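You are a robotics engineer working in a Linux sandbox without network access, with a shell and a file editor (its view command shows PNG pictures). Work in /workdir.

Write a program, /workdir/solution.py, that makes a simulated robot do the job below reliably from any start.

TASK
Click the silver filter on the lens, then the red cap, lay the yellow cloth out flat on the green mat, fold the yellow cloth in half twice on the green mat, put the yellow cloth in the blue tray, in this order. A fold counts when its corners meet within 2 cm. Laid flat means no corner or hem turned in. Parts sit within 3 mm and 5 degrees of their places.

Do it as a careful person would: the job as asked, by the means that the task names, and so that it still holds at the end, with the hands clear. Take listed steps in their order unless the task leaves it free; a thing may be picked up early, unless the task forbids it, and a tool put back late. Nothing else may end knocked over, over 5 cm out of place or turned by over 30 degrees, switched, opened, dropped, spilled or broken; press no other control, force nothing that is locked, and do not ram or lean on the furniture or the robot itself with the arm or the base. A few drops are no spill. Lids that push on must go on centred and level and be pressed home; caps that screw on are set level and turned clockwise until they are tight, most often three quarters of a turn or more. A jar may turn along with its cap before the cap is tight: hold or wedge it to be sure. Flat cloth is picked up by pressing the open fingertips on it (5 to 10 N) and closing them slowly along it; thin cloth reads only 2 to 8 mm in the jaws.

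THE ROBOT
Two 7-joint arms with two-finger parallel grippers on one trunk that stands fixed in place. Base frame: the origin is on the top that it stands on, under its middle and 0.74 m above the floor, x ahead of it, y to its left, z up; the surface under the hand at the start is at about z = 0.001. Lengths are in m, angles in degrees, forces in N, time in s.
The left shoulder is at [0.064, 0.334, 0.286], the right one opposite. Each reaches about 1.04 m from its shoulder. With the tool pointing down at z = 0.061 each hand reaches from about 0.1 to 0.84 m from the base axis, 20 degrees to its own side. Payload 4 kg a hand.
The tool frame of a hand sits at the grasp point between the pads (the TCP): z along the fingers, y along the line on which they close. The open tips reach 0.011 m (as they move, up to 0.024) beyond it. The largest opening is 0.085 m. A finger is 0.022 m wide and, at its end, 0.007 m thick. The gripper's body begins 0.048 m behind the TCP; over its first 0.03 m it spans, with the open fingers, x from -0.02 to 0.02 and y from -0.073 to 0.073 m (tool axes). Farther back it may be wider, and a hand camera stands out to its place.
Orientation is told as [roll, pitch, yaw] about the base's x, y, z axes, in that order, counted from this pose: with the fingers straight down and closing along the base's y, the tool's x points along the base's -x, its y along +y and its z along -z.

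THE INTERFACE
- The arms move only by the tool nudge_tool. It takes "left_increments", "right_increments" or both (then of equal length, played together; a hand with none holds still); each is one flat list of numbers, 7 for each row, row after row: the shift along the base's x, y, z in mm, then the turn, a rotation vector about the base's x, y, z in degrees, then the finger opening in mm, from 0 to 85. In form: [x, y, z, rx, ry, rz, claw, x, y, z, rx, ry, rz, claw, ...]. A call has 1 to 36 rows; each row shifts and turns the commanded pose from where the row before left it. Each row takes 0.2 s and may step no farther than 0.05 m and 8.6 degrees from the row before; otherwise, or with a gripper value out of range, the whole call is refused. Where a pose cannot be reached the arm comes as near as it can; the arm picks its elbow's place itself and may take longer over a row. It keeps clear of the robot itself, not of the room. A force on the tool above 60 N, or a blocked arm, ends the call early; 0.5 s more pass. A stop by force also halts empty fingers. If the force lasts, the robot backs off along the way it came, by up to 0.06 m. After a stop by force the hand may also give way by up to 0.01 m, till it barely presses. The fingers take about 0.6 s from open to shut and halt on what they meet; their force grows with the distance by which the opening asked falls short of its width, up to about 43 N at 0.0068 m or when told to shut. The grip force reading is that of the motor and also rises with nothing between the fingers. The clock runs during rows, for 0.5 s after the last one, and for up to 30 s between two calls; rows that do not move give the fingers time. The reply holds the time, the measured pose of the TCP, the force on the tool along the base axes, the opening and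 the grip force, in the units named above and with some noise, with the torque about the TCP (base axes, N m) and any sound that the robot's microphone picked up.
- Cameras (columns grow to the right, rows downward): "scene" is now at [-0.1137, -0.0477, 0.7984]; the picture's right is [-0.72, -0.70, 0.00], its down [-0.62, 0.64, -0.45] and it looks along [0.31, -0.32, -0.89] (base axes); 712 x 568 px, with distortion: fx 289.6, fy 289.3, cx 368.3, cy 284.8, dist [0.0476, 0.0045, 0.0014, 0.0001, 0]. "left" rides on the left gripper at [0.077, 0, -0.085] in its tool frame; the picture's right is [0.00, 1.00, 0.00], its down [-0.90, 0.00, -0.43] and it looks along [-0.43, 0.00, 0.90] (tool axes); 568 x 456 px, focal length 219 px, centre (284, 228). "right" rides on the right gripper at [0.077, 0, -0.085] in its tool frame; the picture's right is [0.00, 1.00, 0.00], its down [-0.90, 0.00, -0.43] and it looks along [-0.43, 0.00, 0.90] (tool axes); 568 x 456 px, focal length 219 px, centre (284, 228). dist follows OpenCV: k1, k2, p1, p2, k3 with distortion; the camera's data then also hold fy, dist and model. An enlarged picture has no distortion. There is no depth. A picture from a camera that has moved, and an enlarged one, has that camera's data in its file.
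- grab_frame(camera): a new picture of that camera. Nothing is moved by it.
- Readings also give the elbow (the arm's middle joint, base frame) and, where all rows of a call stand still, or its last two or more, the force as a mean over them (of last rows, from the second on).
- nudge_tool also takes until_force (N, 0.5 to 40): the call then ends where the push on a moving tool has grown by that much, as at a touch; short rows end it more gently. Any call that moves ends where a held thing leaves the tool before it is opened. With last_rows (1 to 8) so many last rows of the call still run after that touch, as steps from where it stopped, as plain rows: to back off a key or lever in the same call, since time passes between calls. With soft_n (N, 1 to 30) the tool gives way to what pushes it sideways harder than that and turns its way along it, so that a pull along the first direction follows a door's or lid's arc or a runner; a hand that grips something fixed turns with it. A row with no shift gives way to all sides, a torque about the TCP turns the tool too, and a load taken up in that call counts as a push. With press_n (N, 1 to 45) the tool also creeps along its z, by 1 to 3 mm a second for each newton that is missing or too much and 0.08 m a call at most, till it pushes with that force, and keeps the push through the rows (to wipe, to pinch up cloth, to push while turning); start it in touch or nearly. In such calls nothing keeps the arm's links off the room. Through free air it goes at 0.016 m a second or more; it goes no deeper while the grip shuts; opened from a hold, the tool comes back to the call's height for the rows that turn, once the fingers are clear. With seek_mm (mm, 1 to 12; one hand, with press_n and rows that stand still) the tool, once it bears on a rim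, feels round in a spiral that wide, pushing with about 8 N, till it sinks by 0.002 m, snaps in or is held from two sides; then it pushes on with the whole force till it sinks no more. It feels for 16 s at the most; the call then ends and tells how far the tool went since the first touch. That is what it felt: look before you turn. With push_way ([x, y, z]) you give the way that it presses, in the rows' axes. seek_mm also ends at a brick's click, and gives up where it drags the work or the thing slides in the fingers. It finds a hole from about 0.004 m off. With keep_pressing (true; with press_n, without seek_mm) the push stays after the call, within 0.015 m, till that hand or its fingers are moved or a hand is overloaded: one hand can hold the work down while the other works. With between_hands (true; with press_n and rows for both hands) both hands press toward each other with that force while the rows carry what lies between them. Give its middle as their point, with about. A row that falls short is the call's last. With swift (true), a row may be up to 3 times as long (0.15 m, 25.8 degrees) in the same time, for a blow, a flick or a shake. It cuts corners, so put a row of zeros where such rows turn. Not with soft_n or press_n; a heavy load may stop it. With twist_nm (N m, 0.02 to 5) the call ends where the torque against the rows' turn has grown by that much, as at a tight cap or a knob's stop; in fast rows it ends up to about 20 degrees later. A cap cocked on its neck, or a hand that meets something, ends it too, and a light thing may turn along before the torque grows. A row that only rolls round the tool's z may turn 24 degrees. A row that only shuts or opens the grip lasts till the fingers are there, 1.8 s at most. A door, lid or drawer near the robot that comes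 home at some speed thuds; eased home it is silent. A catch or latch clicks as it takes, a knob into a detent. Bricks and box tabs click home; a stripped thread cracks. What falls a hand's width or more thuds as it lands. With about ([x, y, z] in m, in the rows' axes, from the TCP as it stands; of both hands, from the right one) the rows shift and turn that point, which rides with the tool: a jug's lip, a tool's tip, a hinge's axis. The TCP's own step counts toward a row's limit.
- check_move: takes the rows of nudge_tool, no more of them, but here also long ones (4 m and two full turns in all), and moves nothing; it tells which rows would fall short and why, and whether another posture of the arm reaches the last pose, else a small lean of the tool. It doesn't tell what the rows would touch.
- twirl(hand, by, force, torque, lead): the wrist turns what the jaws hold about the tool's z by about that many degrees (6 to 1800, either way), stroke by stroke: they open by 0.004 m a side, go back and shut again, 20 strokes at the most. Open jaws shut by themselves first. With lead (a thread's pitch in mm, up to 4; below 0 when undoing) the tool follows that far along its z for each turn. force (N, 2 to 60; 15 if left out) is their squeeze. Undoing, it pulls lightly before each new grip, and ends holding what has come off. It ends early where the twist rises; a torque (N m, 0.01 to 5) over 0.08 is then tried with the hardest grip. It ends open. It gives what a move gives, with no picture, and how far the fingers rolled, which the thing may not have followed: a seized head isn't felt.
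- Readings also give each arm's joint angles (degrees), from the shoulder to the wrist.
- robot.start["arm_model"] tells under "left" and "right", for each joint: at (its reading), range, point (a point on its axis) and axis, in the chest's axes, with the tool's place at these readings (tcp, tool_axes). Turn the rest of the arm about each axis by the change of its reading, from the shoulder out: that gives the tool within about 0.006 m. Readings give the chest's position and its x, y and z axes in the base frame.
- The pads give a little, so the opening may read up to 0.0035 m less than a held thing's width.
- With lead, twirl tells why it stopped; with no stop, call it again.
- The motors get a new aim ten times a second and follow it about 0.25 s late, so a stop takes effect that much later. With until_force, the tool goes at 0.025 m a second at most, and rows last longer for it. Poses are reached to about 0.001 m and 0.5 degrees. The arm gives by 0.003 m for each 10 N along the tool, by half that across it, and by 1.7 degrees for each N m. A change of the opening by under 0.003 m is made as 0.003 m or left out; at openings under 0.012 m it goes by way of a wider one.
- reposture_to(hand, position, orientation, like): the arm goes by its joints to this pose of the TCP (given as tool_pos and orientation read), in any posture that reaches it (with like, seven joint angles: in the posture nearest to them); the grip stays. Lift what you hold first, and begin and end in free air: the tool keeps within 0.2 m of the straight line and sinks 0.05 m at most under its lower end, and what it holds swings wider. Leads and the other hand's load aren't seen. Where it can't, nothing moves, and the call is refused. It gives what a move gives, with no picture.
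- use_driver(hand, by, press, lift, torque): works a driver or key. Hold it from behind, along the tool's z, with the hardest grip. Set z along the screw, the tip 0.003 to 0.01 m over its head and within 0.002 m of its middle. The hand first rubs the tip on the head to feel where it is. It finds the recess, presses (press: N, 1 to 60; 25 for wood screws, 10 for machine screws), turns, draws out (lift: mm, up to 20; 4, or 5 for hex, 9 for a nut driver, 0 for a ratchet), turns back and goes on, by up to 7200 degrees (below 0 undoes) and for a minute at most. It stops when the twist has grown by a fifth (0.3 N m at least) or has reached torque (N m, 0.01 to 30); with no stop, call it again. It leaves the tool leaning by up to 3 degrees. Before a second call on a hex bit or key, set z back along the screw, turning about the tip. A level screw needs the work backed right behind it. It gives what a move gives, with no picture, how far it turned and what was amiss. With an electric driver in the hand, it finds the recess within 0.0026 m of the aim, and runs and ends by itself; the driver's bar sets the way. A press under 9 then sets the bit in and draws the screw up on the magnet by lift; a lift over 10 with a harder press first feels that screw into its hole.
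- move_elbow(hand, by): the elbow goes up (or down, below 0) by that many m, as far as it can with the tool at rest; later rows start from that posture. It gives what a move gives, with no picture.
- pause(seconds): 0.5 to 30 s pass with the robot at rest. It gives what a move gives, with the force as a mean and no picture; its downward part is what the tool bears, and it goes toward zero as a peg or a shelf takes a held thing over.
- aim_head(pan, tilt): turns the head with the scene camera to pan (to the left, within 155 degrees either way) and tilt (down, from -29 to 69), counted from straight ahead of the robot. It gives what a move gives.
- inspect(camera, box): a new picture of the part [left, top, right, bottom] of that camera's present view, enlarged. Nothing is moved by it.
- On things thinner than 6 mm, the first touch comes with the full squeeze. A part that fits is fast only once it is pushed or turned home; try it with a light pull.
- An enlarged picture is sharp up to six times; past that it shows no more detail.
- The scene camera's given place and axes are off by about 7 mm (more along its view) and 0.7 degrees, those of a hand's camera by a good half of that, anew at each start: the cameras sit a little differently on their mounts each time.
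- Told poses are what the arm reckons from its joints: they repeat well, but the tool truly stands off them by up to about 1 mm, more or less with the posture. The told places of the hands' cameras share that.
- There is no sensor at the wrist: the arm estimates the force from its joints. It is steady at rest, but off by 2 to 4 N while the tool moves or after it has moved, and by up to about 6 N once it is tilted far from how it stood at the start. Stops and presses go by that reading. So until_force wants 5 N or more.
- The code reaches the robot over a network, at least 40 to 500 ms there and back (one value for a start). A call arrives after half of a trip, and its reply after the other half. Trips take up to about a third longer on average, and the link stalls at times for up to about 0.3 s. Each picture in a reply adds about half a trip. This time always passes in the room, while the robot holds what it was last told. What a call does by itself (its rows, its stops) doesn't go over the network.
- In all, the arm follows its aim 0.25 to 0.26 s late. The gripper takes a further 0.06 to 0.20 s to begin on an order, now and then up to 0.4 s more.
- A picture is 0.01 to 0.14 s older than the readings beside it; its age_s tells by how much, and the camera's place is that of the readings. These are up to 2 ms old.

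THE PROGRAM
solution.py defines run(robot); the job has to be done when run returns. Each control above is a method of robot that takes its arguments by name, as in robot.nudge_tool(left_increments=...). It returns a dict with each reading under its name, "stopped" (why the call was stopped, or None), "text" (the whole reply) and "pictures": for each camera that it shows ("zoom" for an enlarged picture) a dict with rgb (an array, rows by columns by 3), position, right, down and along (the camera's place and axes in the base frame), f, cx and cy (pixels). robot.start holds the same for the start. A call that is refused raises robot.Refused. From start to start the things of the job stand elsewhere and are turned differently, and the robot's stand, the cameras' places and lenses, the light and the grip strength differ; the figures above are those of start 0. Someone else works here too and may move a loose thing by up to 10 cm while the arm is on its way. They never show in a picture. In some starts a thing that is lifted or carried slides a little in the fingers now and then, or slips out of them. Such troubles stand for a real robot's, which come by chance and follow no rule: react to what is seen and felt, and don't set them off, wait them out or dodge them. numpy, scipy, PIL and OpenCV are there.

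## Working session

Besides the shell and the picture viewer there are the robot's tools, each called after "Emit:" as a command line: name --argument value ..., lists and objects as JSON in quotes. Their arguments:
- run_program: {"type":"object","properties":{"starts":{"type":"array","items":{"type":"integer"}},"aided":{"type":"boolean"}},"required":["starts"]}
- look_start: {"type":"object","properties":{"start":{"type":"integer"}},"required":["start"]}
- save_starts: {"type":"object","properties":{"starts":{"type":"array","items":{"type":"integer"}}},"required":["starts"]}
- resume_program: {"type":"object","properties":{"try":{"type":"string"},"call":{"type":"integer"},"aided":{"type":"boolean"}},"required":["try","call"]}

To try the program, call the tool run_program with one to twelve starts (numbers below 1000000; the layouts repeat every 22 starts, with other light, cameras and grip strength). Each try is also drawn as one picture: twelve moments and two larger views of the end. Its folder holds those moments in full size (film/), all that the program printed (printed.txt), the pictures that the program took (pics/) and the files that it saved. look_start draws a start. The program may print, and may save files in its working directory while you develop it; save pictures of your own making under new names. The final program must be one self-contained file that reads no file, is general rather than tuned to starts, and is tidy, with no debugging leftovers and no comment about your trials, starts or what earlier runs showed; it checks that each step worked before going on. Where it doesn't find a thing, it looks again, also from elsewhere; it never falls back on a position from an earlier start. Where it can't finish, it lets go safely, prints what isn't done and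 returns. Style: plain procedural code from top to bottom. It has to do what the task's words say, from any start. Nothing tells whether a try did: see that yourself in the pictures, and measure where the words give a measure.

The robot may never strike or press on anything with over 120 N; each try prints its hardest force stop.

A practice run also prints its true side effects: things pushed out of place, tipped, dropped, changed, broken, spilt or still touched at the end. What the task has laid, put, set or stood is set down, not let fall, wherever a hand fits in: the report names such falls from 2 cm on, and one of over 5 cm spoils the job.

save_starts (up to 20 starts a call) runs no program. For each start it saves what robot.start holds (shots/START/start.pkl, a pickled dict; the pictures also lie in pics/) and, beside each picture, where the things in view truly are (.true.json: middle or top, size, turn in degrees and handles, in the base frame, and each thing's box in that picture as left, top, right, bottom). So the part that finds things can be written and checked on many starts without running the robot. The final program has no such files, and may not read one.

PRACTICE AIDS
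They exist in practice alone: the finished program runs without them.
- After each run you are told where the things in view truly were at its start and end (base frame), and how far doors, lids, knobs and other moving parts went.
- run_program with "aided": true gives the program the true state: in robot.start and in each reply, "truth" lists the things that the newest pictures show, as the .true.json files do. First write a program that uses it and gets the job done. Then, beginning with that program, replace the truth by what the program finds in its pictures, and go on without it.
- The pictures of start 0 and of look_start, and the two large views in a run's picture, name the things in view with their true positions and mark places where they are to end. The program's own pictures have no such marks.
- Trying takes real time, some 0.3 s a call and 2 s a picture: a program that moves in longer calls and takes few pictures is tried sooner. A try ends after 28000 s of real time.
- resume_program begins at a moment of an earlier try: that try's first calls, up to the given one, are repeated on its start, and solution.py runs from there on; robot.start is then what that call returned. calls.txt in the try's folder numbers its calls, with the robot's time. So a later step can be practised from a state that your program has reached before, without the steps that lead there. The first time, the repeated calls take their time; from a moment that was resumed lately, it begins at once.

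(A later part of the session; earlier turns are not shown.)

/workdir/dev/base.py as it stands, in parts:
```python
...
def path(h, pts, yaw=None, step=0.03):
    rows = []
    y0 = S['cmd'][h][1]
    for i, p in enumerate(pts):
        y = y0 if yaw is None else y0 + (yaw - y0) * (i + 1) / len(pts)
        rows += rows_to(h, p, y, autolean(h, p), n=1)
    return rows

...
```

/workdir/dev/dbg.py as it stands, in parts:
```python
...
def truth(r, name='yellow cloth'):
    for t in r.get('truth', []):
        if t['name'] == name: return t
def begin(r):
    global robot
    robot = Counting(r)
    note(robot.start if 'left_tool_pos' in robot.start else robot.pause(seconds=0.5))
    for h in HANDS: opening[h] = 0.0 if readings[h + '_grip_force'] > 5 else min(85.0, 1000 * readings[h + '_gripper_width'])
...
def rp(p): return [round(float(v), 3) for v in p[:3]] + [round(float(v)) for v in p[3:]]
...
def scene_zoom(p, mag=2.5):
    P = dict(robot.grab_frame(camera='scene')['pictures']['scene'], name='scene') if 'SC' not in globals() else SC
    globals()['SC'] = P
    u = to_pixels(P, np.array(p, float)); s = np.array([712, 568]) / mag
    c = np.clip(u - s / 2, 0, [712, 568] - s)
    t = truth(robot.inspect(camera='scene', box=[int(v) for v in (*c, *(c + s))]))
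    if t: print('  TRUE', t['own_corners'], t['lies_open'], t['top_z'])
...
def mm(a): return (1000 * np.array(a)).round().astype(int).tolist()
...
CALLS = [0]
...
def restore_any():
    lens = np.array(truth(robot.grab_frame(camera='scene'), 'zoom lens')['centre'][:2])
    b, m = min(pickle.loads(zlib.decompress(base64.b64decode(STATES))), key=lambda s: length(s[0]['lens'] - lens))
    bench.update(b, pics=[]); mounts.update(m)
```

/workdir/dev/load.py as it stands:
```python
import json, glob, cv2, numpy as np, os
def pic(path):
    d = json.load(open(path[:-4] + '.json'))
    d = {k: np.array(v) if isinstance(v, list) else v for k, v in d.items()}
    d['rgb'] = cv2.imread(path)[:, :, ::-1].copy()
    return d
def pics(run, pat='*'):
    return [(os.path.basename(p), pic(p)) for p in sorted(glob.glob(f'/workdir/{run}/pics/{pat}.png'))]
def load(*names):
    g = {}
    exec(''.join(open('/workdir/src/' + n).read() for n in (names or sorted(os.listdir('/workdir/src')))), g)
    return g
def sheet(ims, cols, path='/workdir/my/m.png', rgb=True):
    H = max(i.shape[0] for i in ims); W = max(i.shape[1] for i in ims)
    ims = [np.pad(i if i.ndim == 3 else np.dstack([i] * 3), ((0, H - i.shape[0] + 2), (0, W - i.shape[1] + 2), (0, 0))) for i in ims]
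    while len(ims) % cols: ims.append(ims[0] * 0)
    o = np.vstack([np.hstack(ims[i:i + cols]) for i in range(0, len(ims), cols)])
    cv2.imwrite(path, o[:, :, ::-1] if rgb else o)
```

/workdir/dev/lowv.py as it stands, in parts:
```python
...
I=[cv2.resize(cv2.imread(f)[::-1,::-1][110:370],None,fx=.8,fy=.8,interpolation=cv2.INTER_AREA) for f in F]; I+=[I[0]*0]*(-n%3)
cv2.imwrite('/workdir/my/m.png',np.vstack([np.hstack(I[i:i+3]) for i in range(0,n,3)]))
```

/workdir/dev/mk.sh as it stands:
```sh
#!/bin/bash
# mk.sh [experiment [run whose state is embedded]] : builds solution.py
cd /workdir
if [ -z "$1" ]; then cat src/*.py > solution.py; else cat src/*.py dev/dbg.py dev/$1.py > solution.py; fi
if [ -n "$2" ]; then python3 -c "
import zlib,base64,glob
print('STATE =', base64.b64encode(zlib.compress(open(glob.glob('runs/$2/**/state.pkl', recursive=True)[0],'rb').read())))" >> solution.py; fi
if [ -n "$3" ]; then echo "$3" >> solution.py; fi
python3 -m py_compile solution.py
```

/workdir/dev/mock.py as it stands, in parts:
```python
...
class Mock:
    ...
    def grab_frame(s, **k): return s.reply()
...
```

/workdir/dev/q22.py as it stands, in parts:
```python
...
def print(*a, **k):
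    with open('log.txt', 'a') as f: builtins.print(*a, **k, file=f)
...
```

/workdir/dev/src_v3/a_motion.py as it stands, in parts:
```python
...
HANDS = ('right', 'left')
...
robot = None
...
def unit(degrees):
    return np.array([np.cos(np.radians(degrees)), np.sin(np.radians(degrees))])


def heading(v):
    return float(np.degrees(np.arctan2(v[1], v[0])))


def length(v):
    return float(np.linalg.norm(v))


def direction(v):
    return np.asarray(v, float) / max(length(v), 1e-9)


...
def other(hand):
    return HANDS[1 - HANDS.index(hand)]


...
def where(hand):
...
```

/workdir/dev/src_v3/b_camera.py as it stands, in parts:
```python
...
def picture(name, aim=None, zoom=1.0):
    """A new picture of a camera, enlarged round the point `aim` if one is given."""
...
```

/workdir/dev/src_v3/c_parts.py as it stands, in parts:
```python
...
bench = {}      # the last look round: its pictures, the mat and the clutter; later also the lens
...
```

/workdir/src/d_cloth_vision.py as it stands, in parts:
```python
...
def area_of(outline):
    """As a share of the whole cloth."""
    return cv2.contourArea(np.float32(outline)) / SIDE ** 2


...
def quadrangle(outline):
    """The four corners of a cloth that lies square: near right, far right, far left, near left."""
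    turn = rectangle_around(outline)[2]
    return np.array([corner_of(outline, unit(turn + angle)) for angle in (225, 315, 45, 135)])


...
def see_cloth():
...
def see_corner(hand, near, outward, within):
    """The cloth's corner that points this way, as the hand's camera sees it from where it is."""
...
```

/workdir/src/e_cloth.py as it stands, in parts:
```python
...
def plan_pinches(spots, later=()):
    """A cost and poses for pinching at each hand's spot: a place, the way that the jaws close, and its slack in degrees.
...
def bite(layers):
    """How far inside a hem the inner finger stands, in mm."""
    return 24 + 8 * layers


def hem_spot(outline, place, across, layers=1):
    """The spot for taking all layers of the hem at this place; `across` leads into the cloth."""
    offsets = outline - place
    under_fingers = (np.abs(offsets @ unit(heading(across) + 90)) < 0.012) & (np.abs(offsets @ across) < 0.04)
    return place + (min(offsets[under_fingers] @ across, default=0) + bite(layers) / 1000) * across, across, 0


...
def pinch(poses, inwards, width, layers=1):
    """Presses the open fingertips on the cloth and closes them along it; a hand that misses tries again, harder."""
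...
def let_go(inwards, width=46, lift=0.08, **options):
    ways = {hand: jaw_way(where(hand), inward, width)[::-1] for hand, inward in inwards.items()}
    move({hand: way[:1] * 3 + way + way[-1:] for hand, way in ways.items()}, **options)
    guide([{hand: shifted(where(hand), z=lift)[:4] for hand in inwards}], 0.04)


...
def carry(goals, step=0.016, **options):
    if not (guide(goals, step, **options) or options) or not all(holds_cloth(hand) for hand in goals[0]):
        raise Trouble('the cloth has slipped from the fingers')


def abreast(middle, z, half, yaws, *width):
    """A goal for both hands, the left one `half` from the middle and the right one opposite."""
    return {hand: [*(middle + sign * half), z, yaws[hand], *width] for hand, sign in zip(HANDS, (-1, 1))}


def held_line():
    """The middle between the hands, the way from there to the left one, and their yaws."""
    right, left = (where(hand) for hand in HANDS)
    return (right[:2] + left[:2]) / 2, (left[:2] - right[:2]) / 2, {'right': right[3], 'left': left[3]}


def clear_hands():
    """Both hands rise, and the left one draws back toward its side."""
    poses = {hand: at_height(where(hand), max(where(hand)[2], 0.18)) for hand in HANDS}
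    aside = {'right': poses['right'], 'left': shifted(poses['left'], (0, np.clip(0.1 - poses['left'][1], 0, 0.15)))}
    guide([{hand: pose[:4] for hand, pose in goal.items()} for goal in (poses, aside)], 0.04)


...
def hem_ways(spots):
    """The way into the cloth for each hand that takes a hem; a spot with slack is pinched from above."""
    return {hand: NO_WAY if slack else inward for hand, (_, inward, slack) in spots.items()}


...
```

```bash
cd /workdir; cat dev/dbg.py; ls runs | tail -20; ls runs/102_start3; cat runs/102_start3/printed.txt | tail -30; cat runs/102_start3/log.txt 2>/dev/null || find runs/102_start3 -name log.txt
```

```text
np.set_printoptions(precision=4, suppress=True, linewidth=200)
_play = play
def play(rows, **options):
    ok = _play(rows, **options)
    extra = [l for l in readings['text'].split('\n') if not l.startswith(('time', 'left_', 'right_', 'chest', 'head', 'left joints', 'right joints'))]
    if [e for e in extra if not e.startswith("stops so")] and 'as much as was asked' not in extra[0]: print('   !', readings['time'], str([e for e in extra if not e.startswith("stops so")])[:200])
    return ok
def say(h, tag=''):
    r = readings
    print(tag, 't', r['time'], h, where(h), 'F', r[h + '_force'], 'w', r[h + '_gripper_width'], r[h + '_grip_force'], 'q', r[h + '_joint angles'])
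def truth(r, name='yellow cloth'):
    for t in r.get('truth', []):
        if t['name'] == name: return t
def begin(r):
    global robot
    robot = Counting(r)
    note(robot.start if 'left_tool_pos' in robot.start else robot.pause(seconds=0.5))
    for h in HANDS: opening[h] = 0.0 if readings[h + '_grip_force'] > 5 else min(85.0, 1000 * readings[h + '_gripper_width'])
def trace(name, show=None):
    f = globals()[name]
    def w(*a, **k):
        r = f(*a, **k)
        print('  %.0f' % readings.get('time', 0), name, show(r, *a, **k) if show else r)
        return r
    globals()[name] = w
def tc(tag=''):
    t = truth(robot.grab_frame(camera='scene'))
    if t: print('  TRUE', tag, t['own_corners'], t['lies_open'], t['top_z'])
def rp(p): return [round(float(v), 3) for v in p[:3]] + [round(float(v)) for v in p[3:]]
def hs(): return [(rp(where(h)), readings[h + '_gripper_width'], readings[h + '_grip_force']) for h in HANDS]
def quick_survey():
    pics = [dict(robot.start['pictures'][n], name=n) for n in ('scene', 'left', 'right')]
    park('left'); pics += [overhead('right', (0.3, -0.25), 90)]
    bench.update(mat=calibrate(pics, rough_mat(pics)), clutter=clutter(pics), pics=pics)
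    bench['lens'] = np.array(truth(robot.start, 'zoom lens')['centre'][:2])
import pickle, zlib, base64
def save_state():
    pickle.dump(({k: v for k, v in bench.items() if k not in ('pics', 'views', 'scene')}, mounts), open('state.pkl', 'wb'))
def restore():
    b, m = pickle.loads(zlib.decompress(base64.b64decode(STATE)))
    bench.update(b, pics=[]); mounts.update(m)
def scene_zoom(p, mag=2.5):
    P = dict(robot.grab_frame(camera='scene')['pictures']['scene'], name='scene') if 'SC' not in globals() else SC
    globals()['SC'] = P
    u = to_pixels(P, np.array(p, float)); s = np.array([712, 568]) / mag
    c = np.clip(u - s / 2, 0, [712, 568] - s)
    t = truth(robot.inspect(camera='scene', box=[int(v) for v in (*c, *(c + s))]))
    if t: print('  TRUE', t['own_corners'], t['lies_open'], t['top_z'])
_T = Trouble
class Trouble(_T):
    def __init__(s, m):
        super().__init__(m); print('  TROUBLE %.0f' % readings.get('time', 0), m, str(hs()).replace(' ', ''))
def mm(a): return (1000 * np.array(a)).round().astype(int).tolist()
def watch_cloth(limit=99):
    n = [0]
    def sc(O):
        t = truth(robot.grab_frame(camera='scene')); save_state()
        Q = quadrangle(O); n[0] += 1
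        out = 'a%.3f' % area_of(O), mm(np.linalg.norm(Q - np.roll(Q, -1, 0), axis=1)), t and (t['lies_open'], mm(t['own_corners']))
        out = str(out).replace(' ', '').replace("'", '')
        if n[0] > limit: print('  see_cloth', out); raise KeyError
        return '#%d ' % CALLS[0] + out
    trace('see_cloth', lambda r: sc(r))
    _p = pinch
    def p(poses, *a):
        import sys
        f = sys._getframe(1); nm = f.f_code.co_name
        if nm == 'lay_along': nm = 'lay_out' if f.f_locals['track'][0][1] == 0.3 else 'draw_open'
        if nm.startswith('fold'): nm = 'fold'
        print('   ', nm, str([(*mm(q[:2]), *rp(q)[3:]) for q in poses.values()]).replace(' ', ''), ''.join('h' if np.any(v) else 'f' for v in a[0].values()) if nm in ('draw_open', 'untwist') else '', end=' ')
        _p(poses, *a); print([round(1e4 * readings[h + '_gripper_width']) for h in poses])
    globals()['pinch'] = p
    _l = let_go
    def l(inw, width=46, lift=0.08, **o):
        if lift == 0.02: print('miss', list(inw), end=' ')
        _l(inw, width, lift, **o)
    globals()['let_go'] = l
    _d = put_cloth_down
    def d():
        import sys
        if not isinstance(sys.exc_info()[1], _T):
            import traceback; print('  REFUSED', sys.exc_info()[1], [f.name for f in traceback.extract_tb(sys.exc_info()[2])])
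        _d()
    globals()['put_cloth_down'] = d
CALLS = [0]
class Counting:
    def __init__(s, r): s.r = r; s.start = r.start; s.Refused = r.Refused
    def __getattr__(s, n):
        def f(**k):
            out = getattr(s.r, n)(**k); CALLS[0] += 1
            return out
        return f
def tcs(tag=''):
    t = truth(robot.grab_frame(camera='scene'))
    print('  TRUE', tag, t and str(mm(t['own_corners'])).replace(' ', ''), t and t['lies_open'])
def restore_any():
    lens = np.array(truth(robot.grab_frame(camera='scene'), 'zoom lens')['centre'][:2])
    b, m = min(pickle.loads(zlib.decompress(base64.b64decode(STATES))), key=lambda s: length(s[0]['lens'] - lens))
    bench.update(b, pics=[]); mounts.update(m)
104_start12
104_start13
104_start2
104_start3
104_start4
104_start5
104_start6
105_start1
105_start13
105_start14
105_start16
105_start19
105_start21
105_start3
105_start4
105_start5
105_start7
105_start8
105_start9
106_start3ls: cannot access 'runs/102_start3': No such file or directory
cat: runs/102_start3/printed.txt: No such file or directory
find: ‘runs/102_start3’: No such file or directory
```

```bash
cd /workdir; python3 dev/lg.py 102 | cut -c1-330
```

```text
0| {TROUBLE 82 the fingers missed the filter } f#58 c#74 #83:0.44 D #105:0.84 L #126:1.02 F #167:0.53<12/18> F #208:0.26<27/27> I {685 lies_in_tray True} end<22/33>
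1| f#37 c#53 #61:0.43 D #83:0.81 L #105:1.01 F #146:0.52<9/12> F #187:0.26<9/11> I {664 lies_in_tray True} end<11/14>
2| f#32 c#47 #55:0.44 D #77:0.80 L #99:1.00 F #140:0.54<21/21> F #181:0.27<19/23> I {623 lies_in_tray True} end<20/25>
4| {TROUBLE 84 the fingers missed the filter } f#58 c#78 #86:0.42 D #108:0.79 D #130:0.79 L #152:0.99 F #193:0.50<44/46> F #234:0.28<52/55> D !{left  out of reach, approached as far as arm can: row 3 (row 3: arm would meet other arm} #256:0.28<259/259> D :0.33 {LIMIT} end<>
6| f#37 c#53 #62:0.43 D #84:0.72 D #106:0.58 Dmrmr #136:0.84 L #159:1.00 F #200:0.53<17/20> F #241:0.26<16/20> I {845 lies_in_tray True} end<15/18>
8| {TROUBLE 79 the fingers missed the filter } f#58 c#74 #83:0.43 D #105:0.85 L #126:1.01 F #167:0.52<13/16> D #189:0.23<349/349> D #211:0.32<352/352> D #233:0.33<342/342> D :0.32<348/348> {LIMIT} end<348/348>
10| f#32 !{heard: thud', ' 10 (right ): held thing left tool} {TROUBLE 127 the cap has slipped or the lens has moved } c#77 #85:0.43 D #107:0.82 L #128:1.01 F #169:0.54<31/31> F #210:0.27<42/45> I {706 lies_in_tray True} end<32/32>
11| f#32 c#47 #55:0.42 D #77:0.77 L #99:0.99 F #140:0.52<10/16> F #181:0.26<13/14> I {594 lies_in_tray True} end<19/22>
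12| f#32 c#53 #62:0.43 D {TROUBLE 179 the cloth has slipped from the fingers } #80:0.42 D #102:0.67 Dmr #128:0.84 L #149:0.98 F #190:0.52<6/14> F #231:0.27<17/18> I {730 lies_in_tray True} end<17/19>
13| f#32 {TROUBLE 110 the fingers missed the cap } c#73 #81:0.43 D #103:0.82 L #124:1.00 F #165:0.53<8/15> F #206:0.27<25/25> I {648 lies_in_tray True} end<29/29>
16| {TROUBLE 84 the fingers missed the filter } f#58 c#74 #85:0.43 D #107:0.87 L #128:1.02 F #169:0.52<3/9> F #210:0.26<14/15> I {683 lies_in_tray True} end<13/13>
21| f#32 c#47 #57:0.44 Dml !{5 (left ): held thing left tool} {TROUBLE 180 the cloth has slipped from the fingers } #82:0.41 D #105:0.32<400/400> DTROUBLE319theclothhasbeenmoved[([0.11,-0.16,0.067,211,-18,-11],0.0485,0.1),([0.145,0.138,0 #121:0.32<400/400> D #144:0.31<362/362> D #167:0.32<382/382> D #190:0.37 D :0.37 {LIMIT} end
```

```bash
cd /workdir; ls -lt dev/q*.py dev/p*.py dev/e*.py | awk '{print $8, $9}' | tr '\n' ' '; echo; ls my | head -100 | tr '\n' ' '; ls my/logs 2>/dev/null | tr '\n' ' ' | cut -c1-1500; head -20 dev/lg.py; cat dev/states.py
```

```text
15:11 dev/q33.py 14:36 dev/q22.py 14:34 dev/ev3.py 14:33 dev/ev2.py 14:33 dev/ev.py 14:02 dev/q32.py 13:36 dev/q31.py 12:25 dev/q30.py 12:14 dev/q29.py 11:59 dev/q28.py 11:59 dev/e_cloth_v2.py 11:53 dev/q27.py 11:36 dev/q26.py 11:20 dev/q25.py 11:20 dev/e_cloth_v1.py 11:02 dev/q24.py 10:58 dev/q23.py 09:32 dev/q21.py 09:24 dev/q20.py 09:22 dev/q19.py 09:17 dev/q18.py 09:07 dev/q17.py 08:56 dev/q16.py 08:30 dev/q15.py 08:21 dev/q14.py 07:57 dev/q3.py 07:43 dev/q13.py 07:40 dev/q12.py 07:26 dev/q11.py 07:22 dev/q8.py 07:17 dev/q10.py 07:11 dev/q9.py 06:20 dev/q6.py 06:09 dev/q7.py 05:55 dev/q5.py 05:39 dev/q4.py 05:01 dev/q2.py 04:54 dev/q1.py 04:32 dev/e22.py 04:29 dev/e21.py 04:25 dev/e20.py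 04:22 dev/e19.py 04:19 dev/e18.py 04:16 dev/e17.py 04:13 dev/p4.py 04:10 dev/e16.py 04:08 dev/p3.py 04:04 dev/e15.py 04:01 dev/e14.py 04:00 dev/e13.py 03:57 dev/e12.py 03:54 dev/e11.py 03:49 dev/e10.py 03:42 dev/e9.py 03:39 dev/p2.py 03:35 dev/p1.py 03:30 dev/e8.py 03:26 dev/e7.py 03:23 dev/e5.py 03:13 dev/e6.py 03:05 dev/e4.py 03:00 dev/e3.py 02:55 dev/e2.py 02:51 dev/e1.py 
119_zoom.png 120_zoom.png a.png b.png corners.pkl ds.pkl m.png m1.png m2.png scenes0.png scenes1.png scenes2.png scenes3.png import sys,glob,re,ast,numpy as np,itertools,os
def gaps(C,pairs): 
    C=np.array(C); return '%d/%d'%(max(np.linalg.norm((C[i]-C[j])[:2]) for i,j in pairs),max(np.linalg.norm(C[i]-C[j]) for i,j in pairs))
def g(C,op):
    if op is None: return ''
    if op<0.33: return gaps(C,list(itertools.combinations(range(4),2)))
    if 0.45<op<0.56: return min((gaps(C,p) for p in ([(0,1),(2,3)],[(0,3),(1,2)])),key=lambda s:int(s.split('/')[0]))
    return ''
for R in sorted(glob.glob('/workdir/runs/%s_*'%sys.argv[1]),key=lambda r:int(r.split('start')[1])):
    f=R+'/log.txt'; out=[]
    if not os.path.exists(f): f=R+'/printed.txt'
    for l in open(f):
        l=l.strip()
        m=re.search(r'see_cloth (#\d+ )?\(a([\d.]+),\[.*?\],(.*)\)$',l)
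        if m:
            t=ast.literal_eval(m[3]); out.append('%s%s'%((m[1] or '').strip()+':',m[2][:4])+(('<%s>'%g(t[1],t[0])).replace('<>','') if t else '')); continue
        m=re.match(r'TRUE (\w+) (\S+) (\S+)',l)
        if m and m[1] in ('landed','released','pinched','hanging','laid','down'): continue
        if m: out.append(m[1]+('<%s>'%g(ast.literal_eval(m[2]),float(m[3])) if m[2]!='None' else '?')); continue
        m=re.match(r'(draw_open|lay_out|fold|into_tray|untwist) \[.*?\] (.*)',l)
# states.py RUN_startN ... : appends a STATES table to solution.py
import sys,zlib,base64,pickle
T=[]
for r in sys.argv[1:]:
    b,m=pickle.load(open('/workdir/runs/%s/state.pkl'%r,'rb')); b.pop('views',0); b.pop('scene',0); T.append((b,m))
open('/workdir/solution.py','a').write('\nSTATES = %r\n'%base64.b64encode(zlib.compress(pickle.dumps(T))))
```

```bash
cd /workdir; for i in 24 25 26 27 28 29 30 31; do echo "== q$i"; cut -c1-210 dev/q$i.py | head -32; done
```

```text
== q24
_guide = guide
def shot(tag, h='right'):
    picture(h, where(h)[:3] + [0, 0, 0.004], 3)
    t = truth(robot.grab_frame(camera=h)); C = np.array(t['own_corners']); p = where(h)
    print(tag, mm(p[:3]), str(mm(C - [*p[:2], 0])).replace(' ', ''))
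def guide(goals, *a, **k):
    import sys
    if sys._getframe(1).f_code.co_name == 'fold':
        shot('before')
        for part in ([goals[:2], goals[2:3], goals[3:]] if len(goals) == 5 else [goals[:4], goals[4:]]):
            _guide(part, *a, **k); shot('step')
        return True
    if sys._getframe(2).f_code.co_name == 'fold' and sys._getframe(1).f_code.co_name == 'carry': shot('carry')
    return _guide(goals, *a, **k)
def run(r):
    begin(r); restore(); watch_cloth(99)
    fold(see_cloth(), 2)
== q25
def tip_spot(corners, index):
    tip = corners[index]
    inward = direction(sum(direction(corners[(index + k) % 4] - tip) for k in (-1, 1)))
    return tip + DEPTH * inward, unit(heading(inward) + 90)
def shot(tag, zoom=3, aim=None):
    for h in HANDS: picture(h, where(h)[:3] + [0, 0, 0.004] if aim is None else [*aim[h], 0], zoom)
    t = truth(robot.grab_frame(camera='scene')); C = np.array(t['own_corners'])
    print(tag, str([rp(where(h)) for h in HANDS]).replace(' ', '').replace('0.', '.'), str(mm(C)).replace(' ', ''))
def fold_again(outline):
    corners = quadrangle(outline)
    order = (3, 2) if bench['tray'][1] < bench['lane'] else (1, 0)
    spots = {hand: tip_spot(corners, index) for hand, index in zip(HANDS, order)}
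    way = direction(corners.mean(axis=0) - corners[list(order)].mean(axis=0))
    cost, poses = plan_pinches(spots, 0, [{hand: [*(spots[hand][0] + 0.18 * way), 0.17, 0] for hand in HANDS}])
    print(cost)
    pinch(poses, dict.fromkeys(HANDS, NO_WAY), 85)
    shot('held')
    middle, half, yaws = held_line()
    middle = middle + [-0.02, 0]
    half = half - 0.002 * direction(half)
    for part in TRACK:
        carry([abreast(middle + ahead * way, z, half, yaws) for ahead, z in part], 0.016)
        shot('t', 1.3, {h: where(h)[:2] - 0.1 * way for h in HANDS})
    outward = {hand: direction(sign * direction(half) - way) for hand, sign in zip(HANDS, (-1, 1))}
    ends = {hand: see_corner(hand, where(hand)[:2] - 0.17 * way, outward[hand], 0.07) for hand in HANDS}
    print(ends)
    half = direction(ends['left'] - ends['right']) * length(half)
    way = direction(way - (way @ direction(half)) * direction(half))
    middle = sum(ends.values()) / 2
    carry([abreast(middle + ahead * way, z, half, yaws) for ahead, z in ((0.06, 0.05), (0.014, 0.012), (0.014, 0.007))])
    shot('landed')
    for steps in ([(3, 12), (3, 30), (50, 30)], [(50, 6), (50, 6), (50, 6), (5, 6), (50, 6)]):
== q26
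def scoop_pose(place, z, way, tilt, width, yaw):
    """The pose, with its opening, that has the end of the lower finger at this place, pointing along the way."""
    pose = np.array([*place, z, yaw, *(tilt * way)])
    fingers = tool_axes(pose)[:, 2]
    lower = np.array([*(-way * np.cos(np.radians(tilt))), -np.sin(np.radians(tilt))])
    pose[:3] += tip_shortfall(width) * fingers - (width / 2000 + 0.007) * lower
    return gripping(pose, width)
def shot(tag, aim=None, zoom=2):
    picture('left', where('left')[:3] if aim is None else aim, zoom)
    t = truth(robot.grab_frame(camera='scene')); C = np.array(t['own_corners'])
    pass
    print(tag, str([rp(where(h)) for h in HANDS]).replace(' ', '').replace('0.', '.'), str(mm(C)).replace(' ', ''), readings['left_force'], readings['left_gripper_width'])
    return C
def run(r):
    begin(r); restore(); watch_cloth(99)
    outline = see_cloth()
    corners = quadrangle(outline)
    K, F = corners[3], corners[2]
    way = direction(corners[[0, 1]].sum(axis=0) - K - F); along = direction(K - F)
    spot = hem_spot(outline, F + 0.02 * along, way, 2)
    pose = wound('right', [*spot[0], 0.002, heading(along), 0, 0])
    pinch({'right': pose}, {'right': way}, 42, 2)
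    p = where('right')
    move({'right': [shifted(p, 0.005 * along, H)]}, 0.016)
    yaw = heading(way) + 90 + YAW
    def S(a, d, z, tilt=60, width=85):
        q = scoop_pose(K - a * along + d * way, z, way, tilt, width, yaw)
        return np.append(wound('left', q[:6]), width)
    set_opening('left', 85)
    swing('left', S(0.05, -0.08, 0.1)[:6])
    move({'left': [S(0.05, -0.06, 0.01)]}, 0.02); C = shot('before', np.array([*(K - 0.05 * along), 0.01]), 1.5)
    k = C[np.argsort(np.linalg.norm(C[:, :2] - K, axis=1))[:2]]
== q27
def shot(tag, h='right', zoom=3):
    picture(h, where(h)[:3] + [-0.015, 0, 0.004], zoom)
    t = truth(robot.grab_frame(camera=h)); C = np.array(t['own_corners']); p = where(h)
    print(tag, mm(p[:3]), str(mm(C - [*p[:2], 0])).replace(' ', ''))
def fold2(outline):
    times = 2
    corners = quadrangle(outline)
    order = (3, 2, 0, 1)
    held, ends = (dict(zip(HANDS, corners[list(pair)])) for pair in (order[:2], order[2:]))
    way = direction(sum(ends.values()) - sum(held.values()))
    along = {hand: direction(held[other(hand)] - held[hand]) for hand in HANDS}
    inset = {'right': INSET, 'left': FI}
    spots = {hand: hem_spot(outline, held[hand] + inset[hand] * along[hand], way, times) for hand in HANDS}
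    cost, poses = plan_pinches(spots, 0, [{hand: [*(spots[hand][0] + 0.15 * way), 0.012, 0] for hand in HANDS}])
    pinch(poses, dict.fromkeys(HANDS, way), bite(times) + 8, times)
    shot('held')
    def targets(expected, within):
        return {hand: see_corner(hand, expected[hand], way - along[hand], within) for hand in HANDS}
    middle, half, yaws = held_line()
    back = 0.025
    carry([abreast(middle - back * way, 0.23 + 0.005 * times, half, yaws)], 0.02)
    shot('up')
    ends = targets({hand: held[hand] + (0.205 - back) * way for hand in HANDS}, 0.06)
    off = (inset['right'] - inset['left']) / 2 * direction(half)
    carry([abreast(sum(ends.values()) / 2 + off - 0.175 * way, 0.13, half, yaws)], 0.02)
    ends = targets(ends, 0.04)
    middle, half = sum(ends.values()) / 2 + off, direction(ends['left'] - ends['right']) * length(half)
    way = direction(way - (way @ direction(half)) * direction(half))
    landing, hem, stack = -38, 6 * times, MAT_Z + 0.002 * times
    def stroke(half, steps):
        return [abreast(middle + ahead / 1000 * way, stack + z / 1000, half, yaws, *width) for ahead, z, *width in steps]
    carry(stroke(half, [(landing - 100, 107), (landing, 7)])); shot('landed')
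== q28
_iron = iron
def iron(*a):
    tcs('before'); _iron(*a); tcs('ironed')
    h = min(HANDS, key=lambda h: where(h)[2]); picture(h, where(h)[:3] - [0, 0, 0.03], 2)
def run(r):
    begin(r); restore(); watch_cloth(99)
    for n in FOLDS: fold(see_cloth(), n)
    see_cloth()
== q29
def side(tag):
    h = 'right'
    back = where(h)
    rise(h, 0.1)
    swing(h, wound(h, [0.27, YY, 0.05, 180, 50, 0])); set_opening(h, 85)
    picture(h, [0.29, YY, 0.01], 1.2); tcs(tag)
    move({h: [at_height(where(h), 0.15)]})
def iron(corner, way, along, layers):
    if along[0] < 0: return
    global YY; YY = corner[1] + 0.07
    hand = 'right'; park('left')
    pose = wound(hand, [*corner, MAT_Z + layers * LAYER / 1000, heading(way) + 90, 0, 0])
    def look(tag):
        rise(hand, 0.1); set_opening(hand, 85); swing(hand, wound(hand, [*(corner + [-0.02, 0.0]), 0.06, 75, *(42 * unit(75))]))
        picture(hand, [*(corner + [0.02, 0.04]), 0.01], 2); tcs(tag); rise(hand, 0.1); swing(hand, backed_off(pose, 0.1))
    print(mm(corner)); look('released')
    P = dict(press_n=7, push_way=[0, 0, -1])
    def down(first): move({hand: [first + [0, 0, z, 0, 0, 0, 0] for z in (0.04, 0.04, 0.04, 0.012, 0.004)]}, 0.03)
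    for inset in (0.042, 0.012):
        stroke = jaw_way(shifted(placed(pose, corner + inset * along - 0.065 * way), z=0.003), -way, 85, -8)[-2::-1]
        down(stroke[0]); move({hand: stroke[:1] * 3 + stroke + stroke[-1:]}, **P); move({hand: [shifted(where(hand), z=0.03)]})
    look('stroked')
    stroke = jaw_way(placed(pose, corner + 0.025 * along + 0.0 * way), way, 85, -2.5)[:5]
    down(stroke[0]); move({hand: stroke[:1] * 3 + stroke + stroke[-1:]}, **P)
    picture(hand, [*corner, 0], 2); tcs('jogging'); print(readings['right_force'], readings['right_moment'])
    move({hand: [shifted(where(hand), z=0.03)]})
    look('jogged')
    pat = placed(pose, corner + 0.012 * along - 0.016 * way)
    move({hand: [gripping(shifted(pat, z=z), 6) for z in (0.035, 0.035, 0.035, 0.012, 0, 0, 0.035)]}, 0.012)
    look('patted')
_guide = guide
def guide(goals, *a, **k):
== q30
def run(r):
    begin(r); restore(); h='left'
    print(bench['tray'], bench['mat'], bench['far'], bench['lane'])
    park('right'); park('left')
    def st(t): print(t, rp(where(h)), readings['left_elbow'], readings['left_joint angles'], readings['stopped'])
    swing(h, wound(h,[0.306,0.224,0.3,270,0,20])); st('look'); picture(h)
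    place=np.array([0.263,0.007]); goals=drag_track(place, direction([-1,1]), bench['tray'], h)
    print([rp(g[h]) for g in goals])
    swing(h, np.array([*place,0.15,133,0,0])); st('start')
    for i in range(0,len(goals),3):
        guide([{h:[*g[h][:2],g[h][2]+0.03,133+g[h][3]]} for g in goals[i:i+3]],0.02); st('moved')
        note(robot.move_elbow(hand=h,by=0.2)); st(' elbow')
== q31
import builtins
def print(*a, **k):
    with open('log.txt', 'a') as f: builtins.print(*a, **k, file=f)
def fold(outline, times):
    corners = quadrangle(outline)
    sides = ((0, 1), (3, 2)) if times == 1 else ((0, 3), (1, 2))
    middles = {hand: corners[list(pair)].mean(axis=0) for hand, pair in zip(HANDS, sides)}
    across = direction(middles['left'] - middles['right'])
    inwards = dict(zip(HANDS, (across, -across)))
    if times == 1:
        way = unit(heading(across) - 90)
        spots = {hand: (middles[hand] + 0.025 * inwards[hand], way) for hand in HANDS}
        poses = plan_pinches(spots)[1]
        pinch(poses, dict.fromkeys(HANDS, NO_WAY), 40)
        end = np.array([min(bench['far'], 0.435), bench['lane']]); way = unit(0)
    else:
        spots = {hand: hem_spot(outline, middles[hand], inwards[hand], 2) for hand in HANDS}
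        poses = plan_pinches(spots)[1]
        pinch(poses, inwards, bite(2) + 8, 2)
        way = unit(-90 * np.sign(bench['tray'][1] - bench['lane']))
        end = held_line()[0] + 0.17 * way
    tcs('pinched')
    middle, half, yaws = held_line()
    carry([abreast(middle, 0.04, half, yaws)])
    carry([abreast(middle, 0.04, half + 0.012 * across, yaws)], 0.003, until_force=5)
    half = direction(half) * (length(held_line()[1]) - 0.001)
    carry([abreast(middle, 0.19, half, yaws), abreast(end - 0.18 * way, 0.19, half, yaws)])
    tcs('hanging'); scene_zoom([*middle, 0.1], 3)
    carry([abreast(end - back * way, z, half, yaws) for back, z in ((0.165, 0.165), (0.025, 0.025), (0, 0.007 + 0.002 * times))])
    tcs('down')
    guide([abreast(end + ahead / 1000 * way, z / 1000 + 0.002 * times, half, yaws, width) for ahead, z, width in ((0, 7, 12), (0, 7, 30), (0, 50, 30))], 0.009)
    clear_hands()
```

```bash
cd /workdir; cat > dev/q34.py <<'EOF'
def rel(tag):
    t = truth(robot.grab_frame(camera='scene'))
    if not t: return print(tag, None)
    E = np.array(t['own_corners'])[IDX]
    print(tag, 'hands', str([mm(where(h)[:3]) for h in HANDS]).replace(' ', ''), str(mm(E)).replace(' ', ''), t['lies_open'], '#%d' % CALLS[0])
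def shots(z=1.3, aim=None):
    for h in HANDS: picture(h, where(h)[:3] if aim is None else [*aim[h], 0], z)
def fold(outline, times):
    corners = quadrangle(outline)
    order = (1, 2) if times == 1 else (3, 2) if bench['tray'][1] < bench['lane'] else (1, 0)
    held = dict(zip(HANDS, corners[list(order)]))
    way = direction(sum(held.values()) / 2 - corners.mean(axis=0))
    along = {hand: direction(held[other(hand)] - held[hand]) for hand in HANDS}
    way = unit(heading(along['right']) + np.sign(np.cross(along['right'], way)) * 90)
    insets = {hand: 0.028 for hand in HANDS}
    spots = {hand: hem_spot(outline, held[hand] + insets[hand] * along[hand], -way, times) for hand in HANDS}
    cost, poses = plan_pinches(spots, [{hand: [*(spots[hand][0] - 0.2 * way), 0.14, 0] for hand in HANDS}])
    print('cost', cost, [rp(p) for p in poses.values()])
    pinch(poses, hem_ways(spots), bite(times) + 8, times); rel('pinched')
    middle, half, yaws = held_line()
    carry([abreast(middle, 0.05, half, yaws)])
    carry([abreast(middle, 0.05, half + 0.008 * direction(half), yaws)], 0.003, until_force=6)
    half = direction(half) * (length(held_line()[1]) - 0.002)
    home = middle + 0.03 * way
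    def track(steps, home):
        return [abreast(home + ahead * way, z, half, yaws) for ahead, z in steps]
    carry(track([(-0.1, 0.2), (0.015, 0.355)], home), 0.02); rel('hanging'); scene_zoom([*home, 0.1], 2.5)
    carry(track([(0.015, 0.305), (-0.075, 0.262)], home)); rel('comb'); scene_zoom([*home, 0.1], 2.5)
    carry(track([(-0.22, 0.17), (-0.21, 0.135)], home)); rel('back'); scene_zoom([*home, 0.1], 2.5)
    expected = {hand: held[hand] - 0.035 * way for hand in HANDS}
    ends = {hand: see_corner(hand, expected[hand], way - along[hand], 0.07) for hand in HANDS}
    print('ends', [mm(e) for e in ends.values()])
    half = direction(ends['left'] - ends['right']) * length(half)
    way = direction(way - (way @ direction(half)) * direction(half))
    home = sum(ends[hand] + insets[hand] * along[hand] for hand in HANDS) / 2 - (bite(times) - 4) / 1000 * way
    carry(track([(-0.075, 0.1), (-0.015, 0.03), (0, 0.012 + 0.002 * times), (0, 0.005 + 0.003 * times)], home)); rel('landed'); shots(2)
    let_go(dict.fromkeys(HANDS, -way)); rel('released'); shots(2, ends)
    clear_hands()
def run(r):
    global IDX
    begin(r); restore_any()
    outline = see_cloth()
    C = np.array(truth(robot.grab_frame(camera='scene'))['own_corners'])[:, :2]
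    IDX = [np.argmax(C @ np.array(d)) for d in ((-1, -1), (1, -1), (1, 1), (-1, 1))]
    rel('flat')
    fold(outline, 1)
    outline = see_cloth(); rel('strip'); print(area_of(outline), mm(quadrangle(outline)))
    fold(outline, 2)
    outline = see_cloth(); rel('square'); print(area_of(outline), mm(quadrangle(outline)))
EOF
dev/mk.sh q34; python3 dev/states.py 105_start3; grep -n "see_cloth\|lay_out\|fold" runs/105_start3/log.txt | cut -c1-200
```

```text
5:  151 see_cloth #57 (a0.434,[201,348,133,312],(0.43,[[97,-547,15],[243,-685,3],[319,-378,3],[306,-275,10]]))
7:  232 see_cloth #83 (a0.805,[355,337,249,317],(0.78,[[135,-522,4],[483,-440,3],[357,-127,2],[175,-176,23]]))
8:    lay_out [(448,-421,109,0,0),(343,-165,113,0,0)]  [24, 24]
9:  297 see_cloth #106 (a1.024,[347,356,346,356],(0.99,[[113,-550,5],[462,-540,5],[457,-193,5],[110,-192,3]]))
10:    fold [(286,-522,91,0,0),(282,-216,91,0,0)]  [40, 24]
11:  351 see_cloth #126 (a0.539,[162,361,174,376],(0.52,[[303,-566,6],[291,-539,15],[274,-190,3],[277,-208,9]]))
13:  409 see_cloth #147 (a0.415,[123,358,128,377],(0.4,[[149,-552,8],[148,-526,29],[134,-180,9],[131,-206,16]]))
15:  467 see_cloth #168 (a0.641,[246,357,175,378],(0.62,[[146,-575,3],[352,-523,3],[299,-171,7],[219,-235,3]]))
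16:    lay_out [(318,-498,96,0,0),(277,-204,102,0,0)]  [28, 28]
17:  524 see_cloth #189 (a1.003,[344,353,344,353],(0.97,[[116,-556,14],[461,-538,4],[461,-194,9],[119,-206,15]]))
18:    fold [(285,-525,90,0,0),(286,-222,90,0,0)]  [24, 24]
19:  578 see_cloth #209 (a0.536,[163,358,169,378],(0.52,[[300,-554,13],[289,-529,16],[283,-177,9],[282,-204,16]]))
21:  636 see_cloth #230 (a0.425,[134,353,127,373],(0.42,[[145,-553,8],[138,-524,10],[142,-180,11],[143,-202,21]]))
23:  see_cloth (a0.579,[253,352,148,369],(0.55,[[91,-558,3],[346,-520,3],[267,-175,7],[201,-246,3]]))
```

Emit:
resume_program --try "105_start3" --call 106 --aided true

```text
start 3: the program ran to its end; ended at 474 s after 86 calls; force stops 0; side effects: none; picture: runs/107_start3/film.png
truly, at the start (base frame, m): zoom lens middle [0.227, -0.059, 0.033], turned -151.0 degrees; silver filter middle [0.128, -0.099, 0.011], turned 117.0 degrees; red cap middle [0.02, -0.126, 0.007], turned 120.0 degrees; yellow cloth middle [0.238, -0.47, 0.012], its own corners [[0.097, -0.547, 0.015], [0.243, -0.685, 0.003], [0.319, -0.378, 0.003], [0.306, -0.275, 0.01]], 43% lying open; green mat top [0.228, -0.43, 0.002], turned 90.0 degrees; lens tray top [0.145, -0.835, 0.004], turned -87.0 degrees; white stock carton middle [0.558, -0.6, 0.038], turned -84.0 degrees; dusting brush middle [0.548, -0.481, 0.004], turned -65.0 degrees; dust blower middle [0.568, -0.37, 0.063], turned 90.0 degrees; white stock carton middle [0.57, -0.678, 0.038], turned -93.0 degrees; white stock carton middle [0.563, -0.24, 0.03], turned -86.0 degrees; white stock carton middle [0.558, -0.756, 0.038], turned -88.0 degrees
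truly, at the end (base frame, m): zoom lens middle [0.226, -0.06, 0.033], turned -151.0 degrees; silver filter middle [0.226, -0.06, 0.067], turned 102.0 degrees; red cap middle [0.226, -0.06, 0.075], turned 75.0 degrees; yellow cloth middle [0.399, -0.286, 0.011], its own corners [[0.498, -0.178, 0.003], [0.487, -0.203, 0.004], [0.484, -0.263, 0.012], [0.473, -0.259, 0.007]], 27% lying open; green mat top [0.228, -0.43, 0.002], turned 90.0 degrees; lens tray top [0.145, -0.835, 0.004], turned -87.0 degrees; wiring chart middle [0.517, 0.315, 0.133], turned -90.0 degrees; dust blower middle [0.568, -0.37, 0.063], turned 90.0 degrees; dusting brush middle [0.548, -0.481, 0.004], turned -65.0 degrees; white stock carton middle [0.558, -0.6, 0.038], turned -84.0 degrees; white stock carton middle [0.563, -0.24, 0.03], turned -86.0 degrees; blue patch plug middle [0.138, 0.095, 0.008], turned -25.0 degrees; green patch plug middle [0.103, 0.12, 0.008], turned -25.0 degrees
ds [[433,-517,3],[430,-219,3]] [[115,-550,5],[439,-541,5],[443,-200,5],[114,-192,3]] 0.94 #16
hanging hands [[478,-521,355],[474,-213,355]] [[448,-547,27],[483,-545,357],[482,-189,351],[458,-193,30]] 0.1 #20
  TRUE [[0.47, -0.548, 0.026], [0.483, -0.545, 0.357], [0.482, -0.189, 0.35], [0.482, -0.193, 0.029]] 0.06 0.372
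comb hands [[389,-523,262],[384,-216,261]] [[481,-545,3],[394,-547,264],[393,-191,261],[468,-195,3]] 0.28 #24
  TRUE [[0.481, -0.545, 0.003], [0.394, -0.547, 0.264], [0.393, -0.191, 0.261], [0.468, -0.195, 0.003]] 0.28 0.278
back hands [[254,-525,134],[249,-217,134]] [[483,-549,3],[259,-549,136],[254,-192,135],[469,-195,3]] 0.65 #27
  TRUE [[0.483, -0.549, 0.003], [0.259, -0.549, 0.137], [0.254, -0.192, 0.135], [0.469, -0.195, 0.003]] 0.65 0.151
ends [[483, -548], [470, -195]]
landed hands [[455,-527,8],[443,-219,8]] [[483,-549,3],[460,-550,10],[453,-197,8],[471,-195,3]] 0.49 #32
released hands [[477,-527,86],[466,-218,86]] [[483,-549,3],[466,-549,5],[467,-195,5],[472,-195,3]] 0.49 #37
strip hands [[300,-425,300],[330,280,330]] [[483,-549,3],[466,-549,5],[467,-195,5],[472,-195,3]] 0.49 #48
0.5059876879402325 [[308, -548], [484, -547], [467, -191], [300, -186]]
cost 11.209069384102023 [[0.327, -0.224, 0.002, 358, 6, 0], [0.437, -0.229, 0.002, 178, 3, 0]]
pinched hands [[329,-221,4],[439,-229,4]] [[481,-548,3],[466,-547,7],[474,-220,15],[469,-222,4]] 0.45 #55
hanging hands [[329,-176,354],[442,-184,354]] [[488,-196,21],[475,-214,33],[478,-173,359],[472,-179,348]] 0.07 #59
  TRUE [[0.489, -0.157, 0.022], [0.479, -0.181, 0.032], [0.478, -0.174, 0.359], [0.472, -0.179, 0.348]] 0.06 0.372
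comb hands [[328,-267,262],[438,-274,262]] [[496,-163,4],[471,-206,4],[475,-265,267],[468,-269,256]] 0.18 #62
  TRUE [[0.496, -0.163, 0.004], [0.471, -0.206, 0.004], [0.475, -0.265, 0.267], [0.468, -0.269, 0.257]] 0.18 0.279
back hands [[325,-401,134],[433,-409,136]] [[486,-176,3],[478,-202,4],[470,-399,140],[463,-405,130]] 0.32 #65
  TRUE [[0.486, -0.176, 0.003], [0.478, -0.202, 0.004], [0.47, -0.399, 0.14], [0.463, -0.405, 0.13]] 0.32 0.153
ends [[333, -182], [480, -255]]
landed hands [[342,-227,12],[439,-275,11]] [[497,-178,3],[486,-203,4],[477,-274,18],[470,-274,7]] 0.26 #70
released hands [[352,-206,89],[448,-254,88]] [[498,-178,3],[487,-203,4],[484,-263,12],[473,-259,7]] 0.27 #75
square hands [[300,-425,300],[330,280,330]] [[498,-178,3],[487,-203,4],[484,-263,12],[473,-259,7]] 0.27 #86
0.2701155236399038 [[306, -345], [495, -370], [499, -179], [336, -184]]
```

```bash
cd /workdir; head -8 runs/107_start3/printed.txt | cut -c1-200; cat dev/t7.py; ls runs/107_start3/pics | tr '\n' ' '
```

```text
flat hands [[300,-425,300],[330,280,331]] [[113,-550,5],[462,-540,5],[457,-193,5],[110,-192,3]] 0.99 #9
cost 0.00020602077908367473 [[0.429, -0.516, 0.002, 91, 0, 0], [0.426, -0.217, 0.002, 91, 0, 0]]
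pinched hands [[433,-517,3],[430,-219,3]] [[115,-550,5],[439,-541,5],[443,-200,5],[114,-192,3]] 0.94 #16
hanging hands [[478,-521,355],[474,-213,355]] [[448,-547,27],[483,-545,357],[482,-189,351],[458,-193,30]] 0.1 #20
  TRUE [[0.47, -0.548, 0.026], [0.483, -0.545, 0.357], [0.482, -0.189, 0.35], [0.482, -0.193, 0.029]] 0.06 0.372
comb hands [[389,-523,262],[384,-216,261]] [[481,-545,3],[394,-547,264],[393,-191,261],[468,-195,3]] 0.28 #24
  TRUE [[0.481, -0.545, 0.003], [0.394, -0.547, 0.264], [0.393, -0.191, 0.261], [0.468, -0.195, 0.003]] 0.28 0.278
back hands [[254,-525,134],[249,-217,134]] [[483,-549,3],[259,-549,136],[254,-192,135],[469,-195,3]] 0.65 #27
import sys; sys.path.insert(0,'/workdir/dev')
from load import *
import pickle,re,ast
g=load(); globals().update(g)
ims=[]
for run in sys.argv[3:]:
    run,*rng=run.split(':')
    st=glob.glob(f'runs/{run}/**/state.pkl',recursive=True)
    b,m=pickle.load(open(st[0],'rb')); mounts.update(m); bench.update(b)
    info=[]
    for l in open(f'runs/{run}/log.txt'):
        if 'see_cloth' in l:
            q=re.search(r',(\[\[.*\]\])\)\)',l); info.append([ast.literal_eval(q[1]) if q else [],[]])
        q=re.match(r'\s+\w+ (\[\(.*?\)\])',l)
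        if q and info: info[-1][1]+=ast.literal_eval(q[1])
    P=[dict(p,name=n[4:-4]) for n,p in pics('runs/'+run) if n[4:-4] in ('right','left') and not n.startswith('000')]
    P=[p for p in P if p['position'][2]>0.3 and abs(p['position'][0]-0.3)<0.02]
    mine=[]
    for a,c in zip(P,P[1:]):
        if abs(a['position'][1]-b['lane']-0.125)<0.02 and abs(c['position'][1]-b['lane']+0.095)<0.02:
            pts,v=top_view([a,c],(0.28,b['lane']),0.26,0.004); v=v.astype(np.uint8).copy()
            O=cloth_outline([a,c],(0.3,b['lane']))
            px=lambda p: tuple(np.int32((np.array(p[:2])-pts[0,0,:2])/CELL+0.5))
            if len(mine)<len(info):
                C,Q=info[len(mine)]
                for k,p in enumerate(C): cv2.circle(v,px(np.array(p)/1000),6,[(255,0,0),(255,0,255),(0,0,255),(0,255,255)][k],-1)
                for q in Q: p=np.array(q[:2])/1000; d=0.02*unit(q[2]+90); cv2.line(v,px(p-d),px(p+d),(0,0,0),4)
            v=cv2.resize(v[::-1,20:-10],None,fx=float(sys.argv[2]),fy=float(sys.argv[2]),interpolation=cv2.INTER_AREA)
            cv2.putText(v,run[:3]+' '+run[9:]+' r%d'%len(mine),(3,14),0,0.45,(255,255,255)); mine.append(v)
    ims+=mine[slice(*map(int,rng))] if rng else mine
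sheet(ims,int(sys.argv[1]))
136_scene.json 136_scene.png 137_scene.json 137_scene.png 138_scene.json 138_scene.png 141_right.json 141_right.png 143_right.json 143_right.png 144_scene.json 144_scene.png 145_scene.json 145_scene.png 149_scene.json 149_scene.png 152_scene.json 152_scene.png 156_scene.json 156_scene.png 157_scene.json 157_scene.png 158_zoom.json 158_zoom.png 160_scene.json 160_scene.png 161_zoom.json 161_zoom.png 163_scene.json 163_scene.png 164_zoom.json 164_zoom.png 165_zoom.json 165_zoom.png 166_zoom.json 166_zoom.png 168_scene.json 168_scene.png 169_zoom.json 169_zoom.png 170_zoom.json 170_zoom.png 173_scene.json 173_scene.png 174_zoom.json 174_zoom.png 175_zoom.json 175_zoom.png 177_scene.json 177_scene.png 181_right.json 181_right.png 183_right.json 183_right.png 184_scene.json 184_scene.png 189_scene.json 189_scene.png 192_scene.json 192_scene.png 196_scene.json 196_scene.png 197_zoom.json 197_zoom.png 199_scene.json 199_scene.png 200_zoom.json 200_zoom.png 202_scene.json 202_scene.png 203_zoom.json 203_zoom.png 204_zoom.json 204_zoom.png 205_zoom.json 205_zoom.png 207_scene.json 207_scene.png 208_zoom.json 208_zoom.png 209_zoom.json 209_zoom.png 212_scene.json 212_scene.png 213_zoom.json 213_zoom.png 214_zoom.json 214_zoom.png 216_scene.json 216_scene.png 221_right.json 221_right.png 223_right.json 223_right.png 224_scene.json 224_scene.png 
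```

```bash
cd /workdir; cat > dev/v.py <<'EOF'
# v.py RUN cols scale n1 n2 ... | 'zoom' : sheet of the program's pictures
import sys,glob,cv2,numpy as np,os
run,cols,s=sys.argv[1],int(sys.argv[2]),float(sys.argv[3]); ims=[]
fs=sorted(glob.glob(f'/workdir/runs/{run}/pics/*.png'))
sel=[]
for a in sys.argv[4:]:
    if a.isdigit(): sel+=[f for f in fs if int(os.path.basename(f).split('_')[0])==int(a)]
    else:
        k,*r=a.split(':'); L=[f for f in fs if k in os.path.basename(f)]; sel+=L[slice(*[int(x) if x else None for x in r])] if r else L
for f in sel:
    v=cv2.resize(cv2.imread(f),(int(568*s),int(456*s)),interpolation=cv2.INTER_AREA); cv2.putText(v,os.path.basename(f)[:-4],(3,14),0,0.45,(255,255,255)); ims.append(v)
while len(ims)%cols: ims.append(0*ims[0])
cv2.imwrite('/workdir/my/m.png',np.vstack([np.hstack(ims[i:i+cols]) for i in range(0,len(ims),cols)]))
EOF
python3 dev/v.py 107_start3 4 0.7 158 161 164 169 174 175 197 200 203 204 205 208 213 214 221 223
```

```text
(no output)
```

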